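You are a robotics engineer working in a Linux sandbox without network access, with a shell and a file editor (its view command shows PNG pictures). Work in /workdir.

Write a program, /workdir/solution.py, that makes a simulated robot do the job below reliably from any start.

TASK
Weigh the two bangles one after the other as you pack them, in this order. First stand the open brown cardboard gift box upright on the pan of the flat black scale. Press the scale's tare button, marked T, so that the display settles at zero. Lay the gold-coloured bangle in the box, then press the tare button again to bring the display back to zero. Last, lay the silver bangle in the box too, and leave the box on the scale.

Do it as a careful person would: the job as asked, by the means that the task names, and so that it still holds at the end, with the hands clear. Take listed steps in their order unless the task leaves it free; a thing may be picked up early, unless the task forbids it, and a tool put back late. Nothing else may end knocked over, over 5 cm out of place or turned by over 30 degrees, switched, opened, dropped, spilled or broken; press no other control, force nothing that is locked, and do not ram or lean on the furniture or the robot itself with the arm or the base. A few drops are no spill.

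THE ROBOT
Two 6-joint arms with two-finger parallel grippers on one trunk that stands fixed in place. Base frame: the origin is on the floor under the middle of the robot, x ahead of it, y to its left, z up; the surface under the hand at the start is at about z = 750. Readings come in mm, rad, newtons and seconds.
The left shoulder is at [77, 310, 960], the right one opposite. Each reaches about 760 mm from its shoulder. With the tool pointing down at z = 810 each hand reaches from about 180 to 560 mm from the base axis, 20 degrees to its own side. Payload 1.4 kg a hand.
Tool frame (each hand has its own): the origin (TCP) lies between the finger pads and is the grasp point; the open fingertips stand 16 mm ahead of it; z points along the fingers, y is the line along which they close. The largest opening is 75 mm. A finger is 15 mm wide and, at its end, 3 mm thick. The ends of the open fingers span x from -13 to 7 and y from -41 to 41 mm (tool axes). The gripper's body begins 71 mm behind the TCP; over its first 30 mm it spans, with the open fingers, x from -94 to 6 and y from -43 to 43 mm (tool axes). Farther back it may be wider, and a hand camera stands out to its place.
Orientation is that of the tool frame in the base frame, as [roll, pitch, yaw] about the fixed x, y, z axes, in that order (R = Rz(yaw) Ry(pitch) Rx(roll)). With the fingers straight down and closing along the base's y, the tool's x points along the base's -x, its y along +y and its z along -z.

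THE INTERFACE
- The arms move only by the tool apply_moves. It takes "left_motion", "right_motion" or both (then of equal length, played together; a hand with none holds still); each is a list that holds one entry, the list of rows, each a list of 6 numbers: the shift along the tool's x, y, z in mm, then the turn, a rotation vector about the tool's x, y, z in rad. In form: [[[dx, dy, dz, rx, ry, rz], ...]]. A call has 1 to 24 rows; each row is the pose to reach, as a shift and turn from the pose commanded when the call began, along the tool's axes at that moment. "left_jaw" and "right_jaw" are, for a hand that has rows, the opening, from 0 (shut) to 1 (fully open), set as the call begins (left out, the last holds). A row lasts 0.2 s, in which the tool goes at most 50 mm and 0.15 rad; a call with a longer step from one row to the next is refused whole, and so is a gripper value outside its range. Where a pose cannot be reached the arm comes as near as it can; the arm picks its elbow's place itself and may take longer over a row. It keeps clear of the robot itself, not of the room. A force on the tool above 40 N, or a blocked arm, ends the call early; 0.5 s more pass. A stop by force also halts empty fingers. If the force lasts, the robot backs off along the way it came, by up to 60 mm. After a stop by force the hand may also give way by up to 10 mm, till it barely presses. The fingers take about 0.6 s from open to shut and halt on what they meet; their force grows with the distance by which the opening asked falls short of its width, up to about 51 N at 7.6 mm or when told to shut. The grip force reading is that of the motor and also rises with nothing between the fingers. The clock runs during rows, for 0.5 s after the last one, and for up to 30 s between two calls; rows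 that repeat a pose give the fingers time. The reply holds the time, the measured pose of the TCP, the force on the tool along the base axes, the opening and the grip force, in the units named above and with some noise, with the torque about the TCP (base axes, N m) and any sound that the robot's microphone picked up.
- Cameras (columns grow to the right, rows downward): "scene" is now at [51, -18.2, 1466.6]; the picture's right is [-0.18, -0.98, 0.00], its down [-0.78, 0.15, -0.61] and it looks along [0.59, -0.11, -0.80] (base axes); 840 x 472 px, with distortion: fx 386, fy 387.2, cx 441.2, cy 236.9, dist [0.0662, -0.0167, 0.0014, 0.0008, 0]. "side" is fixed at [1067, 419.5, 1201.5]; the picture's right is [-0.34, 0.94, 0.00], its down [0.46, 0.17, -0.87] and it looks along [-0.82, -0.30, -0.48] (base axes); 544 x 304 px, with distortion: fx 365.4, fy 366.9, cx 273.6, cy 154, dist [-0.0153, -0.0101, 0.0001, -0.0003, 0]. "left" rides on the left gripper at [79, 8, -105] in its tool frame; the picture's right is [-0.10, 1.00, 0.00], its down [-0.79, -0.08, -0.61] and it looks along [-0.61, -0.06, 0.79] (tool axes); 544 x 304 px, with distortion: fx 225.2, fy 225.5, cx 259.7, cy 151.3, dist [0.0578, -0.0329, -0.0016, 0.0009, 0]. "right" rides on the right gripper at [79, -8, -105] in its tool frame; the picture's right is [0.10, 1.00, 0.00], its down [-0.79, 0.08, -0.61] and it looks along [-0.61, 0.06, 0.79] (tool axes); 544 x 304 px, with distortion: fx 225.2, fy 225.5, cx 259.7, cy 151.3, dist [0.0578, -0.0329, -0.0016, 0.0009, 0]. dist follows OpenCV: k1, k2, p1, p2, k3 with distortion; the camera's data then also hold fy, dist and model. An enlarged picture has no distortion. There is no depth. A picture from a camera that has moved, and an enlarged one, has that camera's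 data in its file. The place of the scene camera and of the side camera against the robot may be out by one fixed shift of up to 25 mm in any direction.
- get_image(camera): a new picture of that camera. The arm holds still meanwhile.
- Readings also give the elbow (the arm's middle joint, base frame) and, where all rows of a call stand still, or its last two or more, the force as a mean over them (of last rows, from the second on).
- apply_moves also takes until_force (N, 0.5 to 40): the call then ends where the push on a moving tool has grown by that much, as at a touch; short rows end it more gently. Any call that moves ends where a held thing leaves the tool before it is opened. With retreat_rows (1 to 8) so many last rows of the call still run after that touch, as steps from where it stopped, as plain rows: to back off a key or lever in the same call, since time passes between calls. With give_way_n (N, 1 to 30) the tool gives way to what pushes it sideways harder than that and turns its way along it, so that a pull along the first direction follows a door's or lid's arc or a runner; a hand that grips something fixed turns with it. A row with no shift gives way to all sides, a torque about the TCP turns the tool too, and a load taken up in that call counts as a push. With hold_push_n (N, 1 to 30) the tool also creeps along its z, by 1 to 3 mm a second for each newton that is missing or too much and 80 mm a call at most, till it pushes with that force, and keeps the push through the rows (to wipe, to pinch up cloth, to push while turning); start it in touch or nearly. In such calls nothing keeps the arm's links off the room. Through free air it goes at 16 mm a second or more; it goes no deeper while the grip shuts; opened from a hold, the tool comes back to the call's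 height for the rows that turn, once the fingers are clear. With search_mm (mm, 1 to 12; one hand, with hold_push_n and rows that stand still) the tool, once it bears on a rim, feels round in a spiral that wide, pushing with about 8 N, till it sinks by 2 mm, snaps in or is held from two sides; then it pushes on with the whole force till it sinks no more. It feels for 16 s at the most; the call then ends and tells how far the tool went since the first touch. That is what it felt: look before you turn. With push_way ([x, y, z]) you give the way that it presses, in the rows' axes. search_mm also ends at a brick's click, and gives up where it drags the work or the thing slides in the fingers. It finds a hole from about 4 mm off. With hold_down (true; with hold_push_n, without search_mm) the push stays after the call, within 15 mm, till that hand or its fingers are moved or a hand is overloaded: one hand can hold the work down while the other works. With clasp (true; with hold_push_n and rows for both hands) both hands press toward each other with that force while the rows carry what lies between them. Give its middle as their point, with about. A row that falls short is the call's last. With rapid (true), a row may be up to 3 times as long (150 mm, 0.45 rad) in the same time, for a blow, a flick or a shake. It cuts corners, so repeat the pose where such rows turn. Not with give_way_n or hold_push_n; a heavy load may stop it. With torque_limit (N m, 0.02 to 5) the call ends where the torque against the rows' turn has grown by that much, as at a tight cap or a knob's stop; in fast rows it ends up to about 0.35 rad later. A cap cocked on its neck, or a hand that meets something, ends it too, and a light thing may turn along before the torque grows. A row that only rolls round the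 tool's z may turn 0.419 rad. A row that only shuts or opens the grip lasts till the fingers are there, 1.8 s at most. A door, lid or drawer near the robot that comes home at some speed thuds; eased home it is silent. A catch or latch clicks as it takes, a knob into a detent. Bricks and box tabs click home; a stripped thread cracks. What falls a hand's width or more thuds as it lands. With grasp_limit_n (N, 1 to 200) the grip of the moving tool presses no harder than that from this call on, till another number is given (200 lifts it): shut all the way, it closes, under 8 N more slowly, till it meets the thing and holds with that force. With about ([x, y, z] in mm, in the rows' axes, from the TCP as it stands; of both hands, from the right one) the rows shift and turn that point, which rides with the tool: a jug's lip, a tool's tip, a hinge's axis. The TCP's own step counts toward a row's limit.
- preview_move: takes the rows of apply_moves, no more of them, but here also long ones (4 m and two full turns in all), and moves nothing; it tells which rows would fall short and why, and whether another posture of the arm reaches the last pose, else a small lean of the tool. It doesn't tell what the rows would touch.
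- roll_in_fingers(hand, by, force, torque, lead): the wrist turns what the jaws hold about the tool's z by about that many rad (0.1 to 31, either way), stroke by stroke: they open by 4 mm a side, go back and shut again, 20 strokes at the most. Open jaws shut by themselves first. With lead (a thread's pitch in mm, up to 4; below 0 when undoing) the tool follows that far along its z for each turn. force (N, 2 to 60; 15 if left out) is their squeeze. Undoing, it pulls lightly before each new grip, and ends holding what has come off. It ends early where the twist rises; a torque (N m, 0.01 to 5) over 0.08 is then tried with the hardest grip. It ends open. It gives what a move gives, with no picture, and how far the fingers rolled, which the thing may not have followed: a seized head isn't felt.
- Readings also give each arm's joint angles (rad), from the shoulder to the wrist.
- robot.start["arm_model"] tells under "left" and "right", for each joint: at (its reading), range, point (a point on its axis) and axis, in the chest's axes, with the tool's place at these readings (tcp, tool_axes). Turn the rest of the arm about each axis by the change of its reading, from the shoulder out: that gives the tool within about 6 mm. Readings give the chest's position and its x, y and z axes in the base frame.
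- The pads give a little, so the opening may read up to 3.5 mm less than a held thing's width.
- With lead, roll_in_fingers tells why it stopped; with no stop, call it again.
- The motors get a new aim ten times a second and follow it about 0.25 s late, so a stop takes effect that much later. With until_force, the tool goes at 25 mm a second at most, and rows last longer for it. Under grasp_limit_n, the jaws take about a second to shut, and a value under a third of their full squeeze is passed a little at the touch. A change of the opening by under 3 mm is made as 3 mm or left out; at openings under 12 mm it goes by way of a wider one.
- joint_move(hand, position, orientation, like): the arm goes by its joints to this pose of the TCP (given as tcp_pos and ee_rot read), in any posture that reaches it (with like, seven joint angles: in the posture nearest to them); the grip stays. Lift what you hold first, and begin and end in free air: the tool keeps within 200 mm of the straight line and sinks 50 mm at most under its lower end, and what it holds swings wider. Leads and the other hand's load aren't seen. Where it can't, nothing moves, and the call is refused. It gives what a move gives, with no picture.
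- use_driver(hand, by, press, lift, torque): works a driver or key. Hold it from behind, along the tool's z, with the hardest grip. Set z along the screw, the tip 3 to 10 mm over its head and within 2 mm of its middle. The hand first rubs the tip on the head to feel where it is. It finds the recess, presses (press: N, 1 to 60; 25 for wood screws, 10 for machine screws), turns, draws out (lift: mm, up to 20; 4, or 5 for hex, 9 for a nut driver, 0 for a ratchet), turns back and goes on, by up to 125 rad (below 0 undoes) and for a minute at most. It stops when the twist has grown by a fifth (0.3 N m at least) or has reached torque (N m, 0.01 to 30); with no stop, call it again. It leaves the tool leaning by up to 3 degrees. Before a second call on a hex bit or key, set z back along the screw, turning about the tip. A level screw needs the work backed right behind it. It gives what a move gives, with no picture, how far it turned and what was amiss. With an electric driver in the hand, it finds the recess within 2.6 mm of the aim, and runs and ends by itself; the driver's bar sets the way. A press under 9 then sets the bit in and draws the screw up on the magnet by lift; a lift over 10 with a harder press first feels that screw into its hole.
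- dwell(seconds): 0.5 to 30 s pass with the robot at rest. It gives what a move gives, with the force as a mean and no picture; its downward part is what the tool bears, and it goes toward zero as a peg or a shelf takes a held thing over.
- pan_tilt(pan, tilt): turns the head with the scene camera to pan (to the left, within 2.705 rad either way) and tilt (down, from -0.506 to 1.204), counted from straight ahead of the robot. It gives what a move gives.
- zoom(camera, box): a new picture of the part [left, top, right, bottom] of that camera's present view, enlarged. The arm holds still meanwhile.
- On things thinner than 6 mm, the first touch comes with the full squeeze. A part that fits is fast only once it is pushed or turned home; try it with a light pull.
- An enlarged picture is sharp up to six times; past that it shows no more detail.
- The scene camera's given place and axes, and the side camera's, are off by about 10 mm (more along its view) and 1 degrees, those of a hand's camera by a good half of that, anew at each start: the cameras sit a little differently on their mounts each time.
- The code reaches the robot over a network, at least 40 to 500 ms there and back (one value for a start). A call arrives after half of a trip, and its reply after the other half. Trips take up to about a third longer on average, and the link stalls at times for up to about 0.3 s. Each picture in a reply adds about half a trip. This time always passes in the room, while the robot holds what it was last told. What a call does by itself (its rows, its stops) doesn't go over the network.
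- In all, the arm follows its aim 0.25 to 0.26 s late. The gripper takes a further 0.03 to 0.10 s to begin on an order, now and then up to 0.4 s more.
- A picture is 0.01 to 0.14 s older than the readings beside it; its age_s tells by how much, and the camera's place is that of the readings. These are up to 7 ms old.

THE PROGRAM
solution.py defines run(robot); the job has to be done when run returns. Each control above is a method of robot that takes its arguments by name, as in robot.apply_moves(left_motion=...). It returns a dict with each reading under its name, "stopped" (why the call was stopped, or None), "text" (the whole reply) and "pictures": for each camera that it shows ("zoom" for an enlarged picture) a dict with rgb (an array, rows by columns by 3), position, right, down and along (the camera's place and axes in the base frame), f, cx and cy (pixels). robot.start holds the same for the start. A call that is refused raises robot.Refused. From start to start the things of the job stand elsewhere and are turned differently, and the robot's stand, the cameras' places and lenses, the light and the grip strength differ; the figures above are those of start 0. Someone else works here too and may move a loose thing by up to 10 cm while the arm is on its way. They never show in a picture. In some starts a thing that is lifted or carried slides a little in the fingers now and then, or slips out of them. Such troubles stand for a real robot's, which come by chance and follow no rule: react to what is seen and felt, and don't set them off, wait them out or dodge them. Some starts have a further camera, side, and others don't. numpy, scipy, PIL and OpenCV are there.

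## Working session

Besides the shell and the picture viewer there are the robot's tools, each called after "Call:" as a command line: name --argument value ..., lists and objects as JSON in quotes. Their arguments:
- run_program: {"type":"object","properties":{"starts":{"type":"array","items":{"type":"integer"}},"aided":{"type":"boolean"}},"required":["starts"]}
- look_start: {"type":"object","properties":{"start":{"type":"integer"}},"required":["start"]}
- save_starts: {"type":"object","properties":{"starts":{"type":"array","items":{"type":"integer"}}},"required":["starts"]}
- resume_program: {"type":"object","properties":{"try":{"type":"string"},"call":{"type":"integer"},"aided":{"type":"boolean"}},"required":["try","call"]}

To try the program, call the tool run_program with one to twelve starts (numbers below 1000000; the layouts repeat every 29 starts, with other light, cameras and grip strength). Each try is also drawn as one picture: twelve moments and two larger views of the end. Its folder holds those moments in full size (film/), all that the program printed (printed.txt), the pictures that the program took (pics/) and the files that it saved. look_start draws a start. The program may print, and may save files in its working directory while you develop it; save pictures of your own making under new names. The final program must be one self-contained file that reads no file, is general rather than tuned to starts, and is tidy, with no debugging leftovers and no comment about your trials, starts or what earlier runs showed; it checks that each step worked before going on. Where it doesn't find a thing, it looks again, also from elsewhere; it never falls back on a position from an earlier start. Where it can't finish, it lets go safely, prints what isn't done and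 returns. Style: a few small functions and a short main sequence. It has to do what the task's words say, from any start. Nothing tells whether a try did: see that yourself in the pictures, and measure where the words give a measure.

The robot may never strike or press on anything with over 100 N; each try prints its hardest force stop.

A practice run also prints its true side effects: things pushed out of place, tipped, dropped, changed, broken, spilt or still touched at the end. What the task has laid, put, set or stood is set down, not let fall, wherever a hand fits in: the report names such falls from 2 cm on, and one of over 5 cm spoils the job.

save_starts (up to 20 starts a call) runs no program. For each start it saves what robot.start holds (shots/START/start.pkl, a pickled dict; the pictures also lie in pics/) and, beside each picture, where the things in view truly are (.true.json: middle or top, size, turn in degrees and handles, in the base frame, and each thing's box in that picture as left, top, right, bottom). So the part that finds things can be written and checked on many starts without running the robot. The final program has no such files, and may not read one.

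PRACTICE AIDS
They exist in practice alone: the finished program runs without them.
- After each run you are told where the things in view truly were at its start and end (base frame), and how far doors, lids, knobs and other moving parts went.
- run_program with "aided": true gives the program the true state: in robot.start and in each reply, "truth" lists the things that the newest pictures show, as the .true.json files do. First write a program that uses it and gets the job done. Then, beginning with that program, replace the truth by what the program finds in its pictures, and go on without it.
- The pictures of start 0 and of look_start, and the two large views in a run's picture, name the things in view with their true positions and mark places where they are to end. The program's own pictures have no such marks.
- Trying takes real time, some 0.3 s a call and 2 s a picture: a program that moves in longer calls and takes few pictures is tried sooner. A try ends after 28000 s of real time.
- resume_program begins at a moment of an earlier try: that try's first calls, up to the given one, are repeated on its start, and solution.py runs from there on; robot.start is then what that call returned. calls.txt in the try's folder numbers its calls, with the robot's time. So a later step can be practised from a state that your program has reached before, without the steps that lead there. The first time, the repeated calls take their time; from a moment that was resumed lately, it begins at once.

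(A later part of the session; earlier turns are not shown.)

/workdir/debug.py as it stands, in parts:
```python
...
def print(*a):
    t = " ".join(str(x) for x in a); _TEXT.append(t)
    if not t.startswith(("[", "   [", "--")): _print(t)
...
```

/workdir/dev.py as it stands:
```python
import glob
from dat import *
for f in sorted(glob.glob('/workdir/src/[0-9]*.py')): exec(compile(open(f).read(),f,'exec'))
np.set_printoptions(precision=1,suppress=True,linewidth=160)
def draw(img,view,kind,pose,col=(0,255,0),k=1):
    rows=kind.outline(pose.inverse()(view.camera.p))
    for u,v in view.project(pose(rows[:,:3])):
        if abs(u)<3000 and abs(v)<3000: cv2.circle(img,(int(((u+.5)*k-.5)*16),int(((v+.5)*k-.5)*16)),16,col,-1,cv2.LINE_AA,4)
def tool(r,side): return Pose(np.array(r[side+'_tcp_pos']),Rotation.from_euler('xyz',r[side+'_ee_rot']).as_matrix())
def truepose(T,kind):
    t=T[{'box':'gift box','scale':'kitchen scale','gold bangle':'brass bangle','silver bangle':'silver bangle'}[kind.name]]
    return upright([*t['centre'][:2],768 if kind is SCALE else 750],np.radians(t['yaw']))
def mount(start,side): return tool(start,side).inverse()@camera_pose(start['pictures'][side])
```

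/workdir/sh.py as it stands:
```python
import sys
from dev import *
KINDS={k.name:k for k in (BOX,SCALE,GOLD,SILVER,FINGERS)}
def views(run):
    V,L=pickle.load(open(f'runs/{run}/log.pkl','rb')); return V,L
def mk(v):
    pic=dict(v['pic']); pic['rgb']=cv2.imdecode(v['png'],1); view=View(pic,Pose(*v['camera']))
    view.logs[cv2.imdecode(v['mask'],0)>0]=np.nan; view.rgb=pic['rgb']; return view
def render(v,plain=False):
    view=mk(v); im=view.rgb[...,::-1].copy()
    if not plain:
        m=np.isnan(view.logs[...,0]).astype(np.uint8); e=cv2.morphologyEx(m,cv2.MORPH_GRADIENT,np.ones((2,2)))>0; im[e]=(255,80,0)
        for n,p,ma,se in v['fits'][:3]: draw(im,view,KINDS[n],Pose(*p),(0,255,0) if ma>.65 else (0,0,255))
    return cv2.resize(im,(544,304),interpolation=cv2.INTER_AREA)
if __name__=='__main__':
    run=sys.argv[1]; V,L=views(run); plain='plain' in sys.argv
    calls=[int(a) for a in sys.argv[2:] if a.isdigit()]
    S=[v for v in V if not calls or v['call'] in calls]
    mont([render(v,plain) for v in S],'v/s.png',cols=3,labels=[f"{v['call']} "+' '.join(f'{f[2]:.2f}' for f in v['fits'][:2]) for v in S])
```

Call:
run_program --starts '[136,141,165,167,142,143,144,170,168,169,154,148]'

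```text
start 136: the program ran to its end; ended at 202 s after 144 calls; force stops 0; side effects: none; picture: runs/013_start136/film.png
truly, at the start (base frame, mm): gift box middle [266.0, 611.0, 764.0], turned 15.0 degrees; kitchen scale pan top [328.0, 350.0, 768.0], turned -90.0 degrees; kitchen scale tare button middle [224.0, 295.0, 769.0], slid to -0.0 (shut 0.0, open 2.0); brass bangle middle [217.0, 63.0, 752.0], turned 159.0 degrees; gift box top [266.0, 611.0, 751.0], turned 15.0 degrees; silver bangle middle [328.0, 74.0, 752.0], turned 105.0 degrees; teaspoon middle [540.0, 50.0, 757.0], turned -5.0 degrees; kitchen scale middle [310.0, 350.0, 759.0], turned -90.0 degrees; pliers middle [528.0, 212.0, 758.0], turned -20.0 degrees; ruler middle [600.0, 120.0, 751.0], turned 2.0 degrees
truly, at the end (base frame, mm): gift box middle [328.0, 350.0, 782.0], turned 15.0 degrees; kitchen scale pan top [328.0, 350.0, 768.0], turned -90.0 degrees; kitchen scale tare button middle [224.0, 295.0, 769.0], slid to -0.0 (shut 0.0, open 2.0); brass bangle middle [324.0, 350.0, 772.0], turned 163.0 degrees; gift box top [328.0, 350.0, 769.0], turned 15.0 degrees; silver bangle middle [324.0, 350.0, 777.0], turned 77.0 degrees
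truly, parts that move: kitchen scale tare button slides from 0 (shut) to 2 (open) mm: -0 at the start, -0 to 2 on the way, -0 at the end; bead organiser lid turns from 0 (shut) to 110 (open) degrees: -0 at the start, -0 to -0 on the way, -0 at the end; 4 mm gold ring lid turns from 0 (shut) to 105 (open) degrees: -0 at the start, -0 to -0 on the way, -0 at the end; 4 mm silver ring lid turns from 0 (shut) to 105 (open) degrees: -0 at the start, -0 to -0 on the way, -0 at the end; 5 mm gold ring lid turns from 0 (shut) to 105 (open) degrees: -0 at the start, -0 to -0 on the way, -0 at the end; 6 mm gold ring lid turns from 0 (shut) to 105 (open) degrees: -0 at the start, -0 to -0 on the way, -0 at the end
ZERO? None 51
inside True [-6.5 -0.2  8.3] tilt 0.0 call 87
inside True [-9.1 -2.5  8.4] tilt 1.2 call 91
head check gold bangle True
ZERO? None 103
inside True [-3.3  2.7  6.1] tilt 0.0 call 139
inside True [ 0.1  4.2 -0.5] tilt 0.4 call 142
head check silver bangle True
Done: both bangles are weighed and lie in the box on the scale.

start 141: the program ran to its end; ended at 247 s after 161 calls; force stops 0; side effects: none; picture: runs/013_start141/film.png
truly, at the start (base frame, mm): gift box middle [752.0, 257.0, 764.0], turned -2.0 degrees; kitchen scale pan top [515.0, 51.0, 768.0], turned -135.0 degrees; kitchen scale tare button middle [402.0, 86.0, 769.0], slid to -0.0 (shut 0.0, open 2.0); brass bangle middle [339.0, 8.0, 752.0], turned 29.0 degrees; gift box top [752.0, 257.0, 751.0], turned -2.0 degrees; silver bangle middle [388.0, -165.0, 752.0], turned -148.0 degrees; kitchen scale middle [502.0, 64.0, 759.0], turned -135.0 degrees; pliers middle [559.0, -188.0, 758.0], turned -65.0 degrees; teaspoon middle [453.0, -311.0, 757.0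], turned -50.0 degrees; ruler middle [544.0, -304.0, 751.0], turned -43.0 degrees
truly, at the end (base frame, mm): gift box middle [513.0, 53.0, 782.0], turned -55.0 degrees; kitchen scale pan top [515.0, 51.0, 768.0], turned -135.0 degrees; kitchen scale tare button middle [402.0, 86.0, 769.0], slid to -0.0 (shut 0.0, open 2.0); brass bangle middle [518.0, 51.0, 772.0], turned 18.0 degrees; gift box top [513.0, 53.0, 769.0], turned -55.0 degrees; silver bangle middle [516.0, 50.0, 777.0], turned -166.0 degrees
truly, parts that move: kitchen scale tare button slides from 0 (shut) to 2 (open) mm: -0 at the start, -0 to 1.2 on the way, -0 at the end; bead organiser lid turns from 0 (shut) to 110 (open) degrees: -0 at the start, -0 to -0 on the way, -0 at the end
ZERO? None 59
inside True [ 3.1 -3.1  1. ] tilt 0.0 call 99
inside True [ 2.1 -4.   1.2] tilt 1.1 call 104
head check gold bangle True
ZERO? None 117
inside True [ 2.7 -4.7  7.3] tilt 0.0 call 155
inside True [ 4.4 -5.4  2.7] tilt 0.2 call 159
head check silver bangle True
Done: both bangles are weighed and lie in the box on the scale.

start 165: the program ran to its end; ended at 220 s after 161 calls; force stops 0; side effects: none; picture: runs/013_start165/film.png
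truly, at the start (base frame, mm): gift box middle [266.0, 611.0, 764.0], turned 15.0 degrees; kitchen scale pan top [328.0, 350.0, 768.0], turned -90.0 degrees; kitchen scale tare button middle [224.0, 295.0, 769.0], slid to -0.0 (shut 0.0, open 2.0); brass bangle middle [217.0, 63.0, 752.0], turned 159.0 degrees; gift box top [266.0, 611.0, 751.0], turned 15.0 degrees; silver bangle middle [328.0, 74.0, 752.0], turned 105.0 degrees; kitchen scale middle [310.0, 350.0, 759.0], turned -90.0 degrees; teaspoon middle [540.0, 50.0, 757.0], turned -5.0 degrees; pliers middle [528.0, 213.0, 758.0], turned -20.0 degrees; ruler middle [600.0, 120.0, 751.0], turned 2.0 degrees; rose pendant middle [530.0, 716.0, 769.0], turned -90.0 degrees
truly, at the end (base frame, mm): gift box middle [325.0, 349.0, 782.0], turned 15.0 degrees; kitchen scale pan top [328.0, 350.0, 768.0], turned -90.0 degrees; kitchen scale tare button middle [224.0, 295.0, 769.0], slid to -0.0 (shut 0.0, open 2.0); brass bangle middle [319.0, 352.0, 772.0], turned 138.0 degrees; gift box top [325.0, 349.0, 769.0], turned 15.0 degrees; silver bangle middle [320.0, 350.0, 777.0], turned 72.0 degrees
truly, parts that move: kitchen scale tare button slides from 0 (shut) to 2 (open) mm: -0 at the start, -0 to 2 on the way, -0 at the end; bead organiser lid turns from 0 (shut) to 110 (open) degrees: -0 at the start, -0 to -0 on the way, -0 at the end; 4 mm gold ring lid turns from 0 (shut) to 105 (open) degrees: -0 at the start, -0 to -0 on the way, -0 at the end; 4 mm silver ring lid turns from 0 (shut) to 105 (open) degrees: -0 at the start, -0 to -0 on the way, -0 at the end
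ZERO? None 59
inside True [-1.2  1.1  4.4] tilt 0.0 call 96
inside True [-11.8  -0.9  13.4] tilt 1.2 call 100
head check gold bangle True
ZERO? None 121
inside True [-3.3  5.2  6.3] tilt 0.0 call 156
inside True [ 1.5  6.1 -2.3] tilt 0.7 call 159
head check silver bangle True
Done: both bangles are weighed and lie in the box on the scale.

start 167: the program ran to its end; ended at 245 s after 145 calls; force stops 0; side effects: none; picture: runs/013_start167/film.png
truly, at the start (base frame, mm): gift box middle [421.0, 697.0, 764.0], turned 66.0 degrees; kitchen scale pan top [428.0, 350.0, 768.0], turned -90.0 degrees; kitchen scale tare button middle [324.0, 295.0, 769.0], slid to -0.0 (shut 0.0, open 2.0); brass bangle middle [369.0, 73.0, 752.0], turned -138.0 degrees; gift box top [421.0, 697.0, 751.0], turned 66.0 degrees; silver bangle middle [408.0, 199.0, 752.0], turned 77.0 degrees; kitchen scale middle [410.0, 350.0, 759.0], turned -90.0 degrees; pliers middle [628.0, 212.0, 758.0], turned -20.0 degrees; teaspoon middle [640.0, 50.0, 757.0], turned -5.0 degrees
truly, at the end (base frame, mm): gift box middle [429.0, 349.0, 782.0], turned 64.0 degrees; kitchen scale pan top [428.0, 350.0, 768.0], turned -90.0 degrees; kitchen scale tare button middle [324.0, 295.0, 769.0], slid to -0.0 (shut 0.0, open 2.0); brass bangle middle [426.0, 347.0, 772.0], turned -126.0 degrees; gift box top [429.0, 349.0, 769.0], turned 64.0 degrees; silver bangle middle [425.0, 349.0, 777.0], turned 75.0 degrees
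truly, parts that move: kitchen scale tare button slides from 0 (shut) to 2 (open) mm: -0 at the start, -0 to 1.4 on the way, -0 at the end; bead organiser lid turns from 0 (shut) to 110 (open) degrees: -0 at the start, -0 to -0 on the way, -0 at the end
ZERO? None 56
inside True [0.4 0.6 3.8] tilt 0.0 call 89
head check gold bangle False
ZERO? None 104
inside True [-1.6  6.6  5.9] tilt 0.0 call 140
inside True [-0.9  5.5 -2.4] tilt 0.7 call 143
head check silver bangle True
Done: both bangles are weighed and lie in the box on the scale.

start 142: the program ran to its end; ended at 277 s after 151 calls; force stops 0; side effects: none; picture: runs/013_start142/film.png
truly, at the start (base frame, mm): gift box middle [590.0, 194.0, 764.0], turned 76.0 degrees; kitchen scale pan top [479.0, -55.0, 768.0], turned -135.0 degrees; kitchen scale tare button middle [367.0, -21.0, 769.0], slid to -0.0 (shut 0.0, open 2.0); brass bangle middle [279.0, -257.0, 752.0], turned -105.0 degrees; gift box top [590.0, 194.0, 751.0], turned 76.0 degrees; silver bangle middle [392.0, -227.0, 752.0], turned -139.0 degrees; pliers middle [524.0, -294.0, 758.0], turned -65.0 degrees; kitchen scale middle [467.0, -42.0, 759.0], turned -135.0 degrees; teaspoon middle [417.0, -417.0, 757.0], turned -50.0 degrees; ruler middle [509.0, -410.0, 751.0], turned -43.0 degrees
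truly, at the end (base frame, mm): gift box middle [478.0, -57.0, 782.0], turned 69.0 degrees; kitchen scale pan top [479.0, -55.0, 768.0], turned -135.0 degrees; kitchen scale tare button middle [367.0, -21.0, 769.0], slid to -0.0 (shut 0.0, open 2.0); brass bangle middle [476.0, -53.0, 772.0], turned -153.0 degrees; gift box top [478.0, -57.0, 769.0], turned 69.0 degrees; silver bangle middle [478.0, -55.0, 777.0], turned -139.0 degrees
truly, parts that move: kitchen scale tare button slides from 0 (shut) to 2 (open) mm: -0 at the start, -0 to 1.6 on the way, -0 at the end; bead organiser lid turns from 0 (shut) to 110 (open) degrees: -0 at the start, -0 to -0 on the way, -0 at the end; top third bead cabinet drawer slides from 0 (shut) to 125 (open) mm: 0 at the start, 0 to 0 on the way, 0 at the end
inside True [-2.2  2.7 11.2] tilt 0.0 call 92
head check gold bangle False
inside True [-1.1  4.2  6.8] tilt 0.0 call 145
inside True [ 4.3  3.1 -0.2] tilt 0.2 call 149
head check silver bangle True
Done: both bangles are weighed and lie in the box on the scale.

start 143: the program ran to its end; ended at 261 s after 175 calls; force stops 0; side effects: none; picture: runs/013_start143/film.png
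truly, at the start (base frame, mm): gift box middle [694.0, 184.0, 764.0], turned 68.0 degrees; kitchen scale pan top [479.0, 16.0, 768.0], turned -135.0 degrees; kitchen scale tare button middle [367.0, 50.0, 769.0], slid to -0.0 (shut 0.0, open 2.0); brass bangle middle [274.0, -163.0, 752.0], turned 121.0 degrees; gift box top [694.0, 184.0, 751.0], turned 68.0 degrees; silver bangle middle [346.0, -76.0, 752.0], turned -94.0 degrees; kitchen scale middle [467.0, 28.0, 759.0], turned -135.0 degrees; pliers middle [524.0, -223.0, 758.0], turned -65.0 degrees; teaspoon middle [417.0, -346.0, 757.0], turned -50.0 degrees; ruler middle [509.0, -339.0, 751.0], turned -43.0 degrees
truly, at the end (base frame, mm): gift box middle [476.0, 18.0, 782.0], turned 102.0 degrees; kitchen scale pan top [479.0, 16.0, 768.0], turned -135.0 degrees; kitchen scale tare button middle [367.0, 50.0, 769.0], slid to -0.0 (shut 0.0, open 2.0); brass bangle middle [483.0, 22.0, 772.0], turned 18.0 degrees; gift box top [476.0, 18.0, 769.0], turned 102.0 degrees; silver bangle middle [480.0, 20.0, 777.0], turned 147.0 degrees
truly, parts that move: kitchen scale tare button slides from 0 (shut) to 2 (open) mm: -0 at the start, -0 to 1.4 on the way, -0 at the end; bead organiser lid turns from 0 (shut) to 110 (open) degrees: -0 at the start, -0 to -0 on the way, -0 at the end; top right bead cabinet drawer slides from 0 (shut) to 125 (open) mm: 0 at the start, 0 to 0 on the way, 0 at the end; middle right bead cabinet drawer slides from 0 (shut) to 125 (open) mm: 0 at the start, 0 to 0 on the way, 0 at the end; top third bead cabinet drawer slides from 0 (shut) to 125 (open) mm: 0 at the start, 0 to 0 on the way, 0 at the end; middle third bead cabinet drawer slides from 0 (shut) to 125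 (open) mm: 0 at the start, 0 to 0 on the way, 0 at the end; bottom third bead cabinet drawer slides from 0 (shut) to 125 (open) mm: 0 at the start, 0 to 0 on the way, 0 at the end; top second bead cabinet drawer slides from 0 (shut) to 125 (open) mm: 0 at the start, 0 to 0 on the way, 0 at the end
ZERO? None 68
inside True [2.4 0.8 2.2] tilt 0.0 call 108
inside True [-3.9  3.5 13.1] tilt 1.6 call 112
head check gold bangle True
ZERO? None 128
inside True [3.6 0.4 5.2] tilt 0.0 call 169
inside True [10.6  0.3 -1.6] tilt 0.2 call 173
head check silver bangle True
Done: both bangles are weighed and lie in the box on the scale.

start 144: the program ran to its end; ended at 268 s after 168 calls; force stops 0; side effects: none; picture: runs/013_start144/film.png
truly, at the start (base frame, mm): gift box middle [711.0, 195.0, 764.0], turned -144.0 degrees; kitchen scale pan top [550.0, 16.0, 768.0], turned -135.0 degrees; kitchen scale tare button middle [438.0, 50.0, 769.0], slid to -0.0 (shut 0.0, open 2.0); brass bangle middle [317.0, -84.0, 752.0], turned -35.0 degrees; gift box top [711.0, 195.0, 751.0], turned -144.0 degrees; silver bangle middle [419.0, -182.0, 752.0], turned 50.0 degrees; pliers middle [595.0, -223.0, 758.0], turned -65.0 degrees; teaspoon middle [488.0, -346.0, 757.0], turned -50.0 degrees; kitchen scale middle [537.0, 28.0, 759.0], turned -135.0 degrees; ruler middle [580.0, -339.0, 751.0], turned -43.0 degrees
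truly, at the end (base frame, mm): gift box middle [545.0, 22.0, 782.0], turned -165.0 degrees; kitchen scale pan top [550.0, 16.0, 768.0], turned -135.0 degrees; kitchen scale tare button middle [438.0, 50.0, 769.0], slid to -0.0 (shut 0.0, open 2.0); brass bangle middle [552.0, 24.0, 772.0], turned -60.0 degrees; gift box top [545.0, 22.0, 769.0], turned -165.0 degrees; silver bangle middle [552.0, 26.0, 777.0], turned 42.0 degrees
truly, parts that move: kitchen scale tare button slides from 0 (shut) to 2 (open) mm: -0 at the start, -0 to 1.7 on the way, -0 at the end; bead organiser lid turns from 0 (shut) to 110 (open) degrees: -0 at the start, -0 to -0 on the way, -0 at the end; 4 mm gold ring lid turns from 0 (shut) to 105 (open) degrees: -0 at the start, -0 to -0 on the way, -0 at the end; middle left bead cabinet drawer slides from 0 (shut) to 125 (open) mm: 0 at the start, 0 to 0 on the way, 0 at the end; top left bead cabinet drawer slides from 0 (shut) to 125 (open) mm: 0 at the start, 0 to 0 on the way, 0 at the end; middle third bead cabinet drawer slides from 0 (shut) to 125 (open) mm: 0 at the start, 0 to 0 on the way, 0 at the end; bottom third bead cabinet drawer slides from 0 (shut) to 125 (open) mm: 0 at the start, 0 to 0 on the way, 0 at the end; top second bead cabinet drawer slides from 0 (shut) to 125 (open) mm: 0 at the start, 0 to 0 on the way, 0 at the end
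ZERO? None 67
inside True [3.3 1.1 0.1] tilt 0.0 call 105
inside True [-5.2  1.7 13.9] tilt 1.7 call 110
head check gold bangle True
ZERO? None 124
inside True [10.4  2.5  4.8] tilt 0.0 call 162
inside True [14.2  0.7 -1.5] tilt 0.4 call 166
head check silver bangle True
Done: both bangles are weighed and lie in the box on the scale.

start 170: the program ran to its end; ended at 220 s after 154 calls; force stops 0; side effects: none; picture: runs/013_start170/film.png
truly, at the start (base frame, mm): gift box middle [752.0, 257.0, 764.0], turned -2.0 degrees; kitchen scale pan top [515.0, 51.0, 768.0], turned -135.0 degrees; kitchen scale tare button middle [402.0, 86.0, 769.0], slid to -0.0 (shut 0.0, open 2.0); brass bangle middle [339.0, 8.0, 752.0], turned 29.0 degrees; gift box top [752.0, 257.0, 751.0], turned -2.0 degrees; silver bangle middle [388.0, -165.0, 752.0], turned -148.0 degrees; kitchen scale middle [502.0, 64.0, 759.0], turned -135.0 degrees; pliers middle [559.0, -188.0, 758.0], turned -65.0 degrees; teaspoon middle [453.0, -311.0, 757.0], turned -50.0 degrees; ruler middle [544.0, -304.0, 751.0], turned -43.0 degrees
truly, at the end (base frame, mm): gift box middle [507.0, 47.0, 782.0], turned -3.0 degrees; kitchen scale pan top [515.0, 51.0, 768.0], turned -135.0 degrees; kitchen scale tare button middle [402.0, 86.0, 769.0], slid to -0.0 (shut 0.0, open 2.0); brass bangle middle [509.0, 44.0, 772.0], turned 27.0 degrees; gift box top [507.0, 47.0, 769.0], turned -3.0 degrees; silver bangle middle [509.0, 52.0, 777.0], turned -147.0 degrees
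truly, parts that move: kitchen scale tare button slides from 0 (shut) to 2 (open) mm: -0 at the start, -0 to 1.9 on the way, -0 at the end; bead organiser lid turns from 0 (shut) to 110 (open) degrees: -0 at the start, -0 to -0 on the way, -0 at the end; middle left bead cabinet drawer slides from 0 (shut) to 125 (open) mm: 0 at the start, 0 to 0 on the way, 0 at the end; top left bead cabinet drawer slides from 0 (shut) to 125 (open) mm: 0 at the start, 0 to 0 on the way, 0 at the end; middle second bead cabinet drawer slides from 0 (shut) to 125 (open) mm: 0 at the start, 0 to 0 on the way, 0 at the end; top right bead cabinet drawer slides from 0 (shut) to 125 (open) mm: 0 at the start, 0 to 0 on the way, 0 at the end; middle right bead cabinet drawer slides from 0 (shut) to 125 (open) mm: 0 at the start, 0 to 0 on the way, 0 at the end; top third bead cabinet drawer slides from 0 (shut) to 125 (open) mm: 0 at the start, 0 to 0 on the way, 0 at the end
ZERO? None 55
inside True [-0.3 -2.1  8.6] tilt 0.0 call 95
inside True [-5.4 -3.9 11.6] tilt 1.3 call 99
head check gold bangle True
ZERO? None 113
inside True [-0.4  3.8  4.4] tilt 0.0 call 148
inside True [ 9.1  6.  -2.4] tilt 1.3 call 152
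head check silver bangle True
Done: both bangles are weighed and lie in the box on the scale.

start 168: the program ran to its end; ended at 228 s after 153 calls; force stops 0; side effects: none; picture: runs/013_start168/film.png
truly, at the start (base frame, mm): gift box middle [776.0, 183.0, 764.0], turned -162.0 degrees; kitchen scale pan top [585.0, -20.0, 768.0], turned -135.0 degrees; kitchen scale tare button middle [473.0, 15.0, 769.0], slid to -0.0 (shut 0.0, open 2.0); brass bangle middle [357.0, -88.0, 752.0], turned -96.0 degrees; gift box top [776.0, 183.0, 751.0], turned -162.0 degrees; silver bangle middle [441.0, -237.0, 752.0], turned -64.0 degrees; kitchen scale middle [573.0, -7.0, 759.0], turned -135.0 degrees; pliers middle [630.0, -259.0, 758.0], turned -65.0 degrees; teaspoon middle [523.0, -382.0, 757.0], turned -50.0 degrees
truly, at the end (base frame, mm): gift box middle [581.0, -22.0, 782.0], turned 170.0 degrees; kitchen scale pan top [585.0, -20.0, 768.0], turned -135.0 degrees; kitchen scale tare button middle [473.0, 15.0, 769.0], slid to -0.0 (shut 0.0, open 2.0); brass bangle middle [590.0, -20.0, 772.0], turned -114.0 degrees; gift box top [581.0, -22.0, 769.0], turned 170.0 degrees; silver bangle middle [585.0, -19.0, 777.0], turned -66.0 degrees
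truly, parts that move: kitchen scale tare button slides from 0 (shut) to 2 (open) mm: -0 at the start, -0 to 2 on the way, -0 at the end; top right bead cabinet drawer slides from 0 (shut) to 125 (open) mm: 0 at the start, 0 to 0 on the way, 0 at the end; middle right bead cabinet drawer slides from 0 (shut) to 125 (open) mm: 0 at the start, 0 to 0 on the way, 0 at the end
ZERO? None 56
inside True [ 3.7 -8.1 10.9] tilt 0.0 call 92
inside True [2.1 1.5 5.6] tilt 0.2 call 96
head check gold bangle True
ZERO? None 110
inside True [ 4.3 -3.6  5.2] tilt 0.0 call 147
inside True [11.7  5.  -2.3] tilt 1.2 call 151
head check silver bangle True
Done: both bangles are weighed and lie in the box on the scale.

start 169: the program ran to its end; ended at 239 s after 156 calls; force stops 0; side effects: none; picture: runs/013_start169/film.png
truly, at the start (base frame, mm): gift box middle [718.0, 57.0, 764.0], turned -125.0 degrees; kitchen scale pan top [550.0, -55.0, 768.0], turned -135.0 degrees; kitchen scale tare button middle [438.0, -21.0, 769.0], slid to -0.0 (shut 0.0, open 2.0); brass bangle middle [256.0, -190.0, 752.0], turned -20.0 degrees; gift box top [718.0, 57.0, 751.0], turned -125.0 degrees; silver bangle middle [443.0, -243.0, 752.0], turned 136.0 degrees; teaspoon middle [488.0, -417.0, 757.0], turned -50.0 degrees; pliers middle [595.0, -294.0, 758.0], turned -65.0 degrees; kitchen scale middle [537.0, -42.0, 759.0], turned -135.0 degrees; ruler middle [580.0, -410.0, 751.0], turned -43.0 degrees
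truly, at the end (base frame, mm): gift box middle [546.0, -59.0, 782.0], turned 167.0 degrees; kitchen scale pan top [550.0, -55.0, 768.0], turned -135.0 degrees; kitchen scale tare button middle [438.0, -21.0, 769.0], slid to -0.0 (shut 0.0, open 2.0); brass bangle middle [550.0, -56.0, 772.0], turned -155.0 degrees; gift box top [546.0, -59.0, 769.0], turned 167.0 degrees; silver bangle middle [547.0, -56.0, 777.0], turned 143.0 degrees
truly, parts that move: kitchen scale tare button slides from 0 (shut) to 2 (open) mm: -0 at the start, -0 to 2 on the way, -0 at the end; bead organiser lid turns from 0 (shut) to 110 (open) degrees: -0 at the start, -0 to -0 on the way, -0 at the end
inside True [-0.6 -2.7  0.2] tilt 0.0 call 95
head check gold bangle False
inside True [0.1 0.8 3.7] tilt 0.0 call 150
inside True [6.5 3.  0.2] tilt 0.4 call 154
head check silver bangle True
Done: both bangles are weighed and lie in the box on the scale.

start 154: the program ran to its end; ended at 246 s after 161 calls; force stops 0; side effects: none; picture: runs/013_start154/film.png
truly, at the start (base frame, mm): gift box middle [699.0, 139.0, 764.0], turned 166.0 degrees; kitchen scale pan top [550.0, -55.0, 768.0], turned -135.0 degrees; kitchen scale tare button middle [438.0, -20.0, 769.0], slid to -0.0 (shut 0.0, open 2.0); brass bangle middle [361.0, -195.0, 752.0], turned 135.0 degrees; gift box top [699.0, 139.0, 751.0], turned 166.0 degrees; silver bangle middle [454.0, -230.0, 752.0], turned 44.0 degrees; kitchen scale middle [537.0, -42.0, 759.0], turned -135.0 degrees; pliers middle [595.0, -294.0, 758.0], turned -65.0 degrees; teaspoon middle [488.0, -417.0, 757.0], turned -50.0 degrees
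truly, at the end (base frame, mm): gift box middle [545.0, -56.0, 782.0], turned 73.0 degrees; kitchen scale pan top [550.0, -55.0, 768.0], turned -135.0 degrees; kitchen scale tare button middle [438.0, -20.0, 769.0], slid to -0.0 (shut 0.0, open 2.0); brass bangle middle [548.0, -52.0, 772.0], turned 138.0 degrees; gift box top [545.0, -56.0, 769.0], turned 73.0 degrees; silver bangle middle [548.0, -53.0, 777.0], turned 49.0 degrees
truly, parts that move: kitchen scale tare button slides from 0 (shut) to 2 (open) mm: -0 at the start, -0 to 1.5 on the way, -0 at the end; bead organiser lid turns from 0 (shut) to 110 (open) degrees: -0 at the start, -0 to -0 on the way, -0 at the end
inside True [4.1 0.6 2.1] tilt 0.0 call 102
head check gold bangle False
inside True [ 1.7 -1.3  6.2] tilt 0.0 call 155
inside True [ 3.9 -8.2 -0.2] tilt 1.0 call 159
head check silver bangle True
Done: both bangles are weighed and lie in the box on the scale.

start 148: the program ran to its end; ended at 224 s after 154 calls; force stops 0; side effects: none; picture: runs/013_start148/film.png
truly, at the start (base frame, mm): gift box middle [696.0, 113.0, 764.0], turned -175.0 degrees; kitchen scale pan top [550.0, -55.0, 768.0], turned -135.0 degrees; kitchen scale tare button middle [438.0, -20.0, 769.0], slid to -0.0 (shut 0.0, open 2.0); brass bangle middle [337.0, -274.0, 752.0], turned 79.0 degrees; gift box top [696.0, 113.0, 751.0], turned -175.0 degrees; silver bangle middle [438.0, -212.0, 752.0], turned 122.0 degrees; kitchen scale middle [537.0, -42.0, 759.0], turned -135.0 degrees; pliers middle [595.0, -294.0, 758.0], turned -65.0 degrees; teaspoon middle [488.0, -417.0, 757.0], turned -50.0 degrees
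truly, at the end (base frame, mm): gift box middle [542.0, -56.0, 782.0], turned 171.0 degrees; kitchen scale pan top [550.0, -55.0, 768.0], turned -135.0 degrees; kitchen scale tare button middle [438.0, -20.0, 769.0], slid to -0.0 (shut 0.0, open 2.0); brass bangle middle [545.0, -53.0, 772.0], turned 82.0 degrees; gift box top [542.0, -56.0, 769.0], turned 171.0 degrees; silver bangle middle [547.0, -57.0, 777.0], turned 117.0 degrees
truly, parts that move: kitchen scale tare button slides from 0 (shut) to 2 (open) mm: -0 at the start, -0 to 2 on the way, -0 at the end; bead organiser lid turns from 0 (shut) to 110 (open) degrees: -0 at the start, -0 to -0 on the way, -0 at the end
inside True [3.9 7.7 5.9] tilt 0.0 call 95
head check gold bangle False
inside True [ 4.5 -0.8  6.5] tilt 0.0 call 148
inside True [9.1 0.4 2.1] tilt 0.1 call 152
head check silver bangle True
Done: both bangles are weighed and lie in the box on the scale.
```

```bash
cd /workdir && cat > t28.py <<'EOF'
from sh import *
import os,collections
R=collections.defaultdict(list)
for run in sorted(os.listdir('runs')):
    if run[:3] not in sys.argv[1:] or run=='012_start136': continue
    V,L=views(run)
    for v in V:
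        if not v['fits']: continue
        head=v['camera'][0][2]>1200; fn=v['args'][0][0]
        if fn=='refine' and head: continue
        n,p,m,s=max(v['fits'],key=lambda f:f[2]*min(1,.4+f[3]))
        inbox=n.endswith('bangle') and fn=='find' and v['args'][0][1][0][2]>762
        R[('head' if head else 'hand',fn,n,'inbox' if inbox else '')].append((m*min(1,.4+s),run[4:].replace('start',''),v['call']))
for k in sorted(R):
    a=sorted(R[k]); print(k,len(a),'med %.2f'%np.median([x[0] for x in a]),' '.join(f'{m:.2f}@{r}:{c}' for m,r,c in a[:7]))
EOF
python3 t28.py 012 013; grep -h "held shift" runs/01[23]*/debug.txt | awk '{gsub(/[\[\]]/," "); s=sqrt($4^2+$5^2+$6^2); t=sqrt($8^2+$9^2+$10^2); if (s>4||t>6) print}' | head -30; grep -c . runs/013*/debug.txt | head -0; grep -E "SOUND|STOP|Setback" runs/013*/debug.txt
```

```text
('hand', 'find', 'box', '') 212 med 0.93 0.36@124:23 0.67@142:23 0.77@143:23 0.80@116:23 0.80@165:22 0.81@124:21 0.82@117:20
('hand', 'find', 'gold bangle', '') 54 med 0.93 0.74@123:75 0.81@170:69 0.83@118:75 0.84@141:98 0.84@170:73 0.86@120:72 0.86@118:69
('hand', 'find', 'gold bangle', 'inbox') 23 med 0.74 0.65@165:96 0.69@118:96 0.69@143:108 0.71@169:95 0.71@167:89 0.72@120:94 0.72@141:99
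('hand', 'find', 'scale', '') 219 med 0.94 0.53@137:33 0.53@137:30 0.60@165:47 0.60@154:36 0.60@116:31 0.60@165:108 0.60@126:30
('hand', 'find', 'silver bangle', '') 65 med 1.00 0.99@143:141 1.00@116:125 1.00@116:127 1.00@117:131 1.00@117:133 1.00@117:135 1.00@118:157
('hand', 'find', 'silver bangle', 'inbox') 22 med 1.00 0.95@117:155 0.96@169:150 0.97@137:155 0.98@122:149 0.98@165:156 1.00@116:146 1.00@118:178
('hand', 'refine', 'box', '') 65 med 0.89 0.62@141:28 0.62@141:27 0.68@141:54 0.71@117:26 0.76@168:27 0.78@142:27 0.82@144:32
('hand', 'refine', 'fingers', '') 46 med 1.00 0.89@136:4 0.94@165:4 0.99@167:4 1.00@116:3 1.00@116:4 1.00@117:3 1.00@117:4
('hand', 'refine', 'gold bangle', '') 50 med 0.96 0.55@126:84 0.56@117:87 0.62@170:84 0.69@123:84 0.71@118:85 0.71@167:79 0.72@142:81
('hand', 'refine', 'silver bangle', '') 54 med 1.00 0.06@141:234 0.36@141:213 0.37@141:167 0.51@141:190 0.52@141:257 0.53@141:284 0.89@144:149
('head', 'find', 'box', '') 236 med 0.96 0.72@148:10 0.77@168:10 0.78@170:10 0.79@141:10 0.80@136:10 0.82@144:10 0.83@122:70
('head', 'find', 'gold bangle', '') 32 med 0.99 0.81@165:12 0.81@165:67 0.86@136:59 0.86@136:12 0.94@167:12 0.95@167:64 0.95@169:65
('head', 'find', 'gold bangle', 'inbox') 37 med 0.77 0.58@138:95 0.58@169:99 0.59@148:99 0.60@154:106 0.60@142:96 0.61@137:105 0.62@167:92
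('head', 'find', 'scale', '') 237 med 1.00 0.96@138:143 0.96@138:48 0.96@138:96 0.97@138:111 0.97@138:63 0.97@138:113 0.97@138:65
('head', 'find', 'silver bangle', '') 37 med 1.00 1.00@116:120 1.00@117:13 1.00@117:126 1.00@118:14 1.00@118:151 1.00@120:121 1.00@122:123
('head', 'find', 'silver bangle', 'inbox') 36 med 0.96 0.88@167:14 0.89@143:15 0.92@169:13 0.92@136:142 0.92@165:159 0.92@170:152 0.92@154:14
    145  held shift  0.8 0.1 0.2  turn  -0.3 -1.  -6.4 
    113  held shift  -0.9 -0.1 -4.9  turn  -0.4  0.4 -0.1 
    164  held shift   4.4 -1.2  2.9  turn  1.9 0.5 0.6 
    33  held shift   8.2 -0.2  5.8  turn  0.3 4.4 0.2 
    83  held shift  -1.2 -1.1  0.   turn  -0.1 -0.4 -7.1 
    83  held shift   0.9 -0.9  1.3  turn  -1.6  0.9  6.6 
    32  held shift  3.8 0.2 4.9  turn  -0.2  0.3 -0.3 
    84  held shift   0.1 -0.2  2.9  turn  -5.6  0.3  5.3 
    32  held shift   4.5 -0.4 10.2  turn  0.6 0.7 0.2 
    145  held shift  -0.1 -0.3  3.5  turn  -5.6  0.2  5.  
    27  held shift  -4.9  0.3 -3.1  turn  0.3 0.3 0.2 
    27  held shift  -1.7  0.2  5.4  turn  -0.4  0.4 -0.2 
    82  held shift  0.4 0.5 0.5  turn   0.1 -1.8 -5.8 
```

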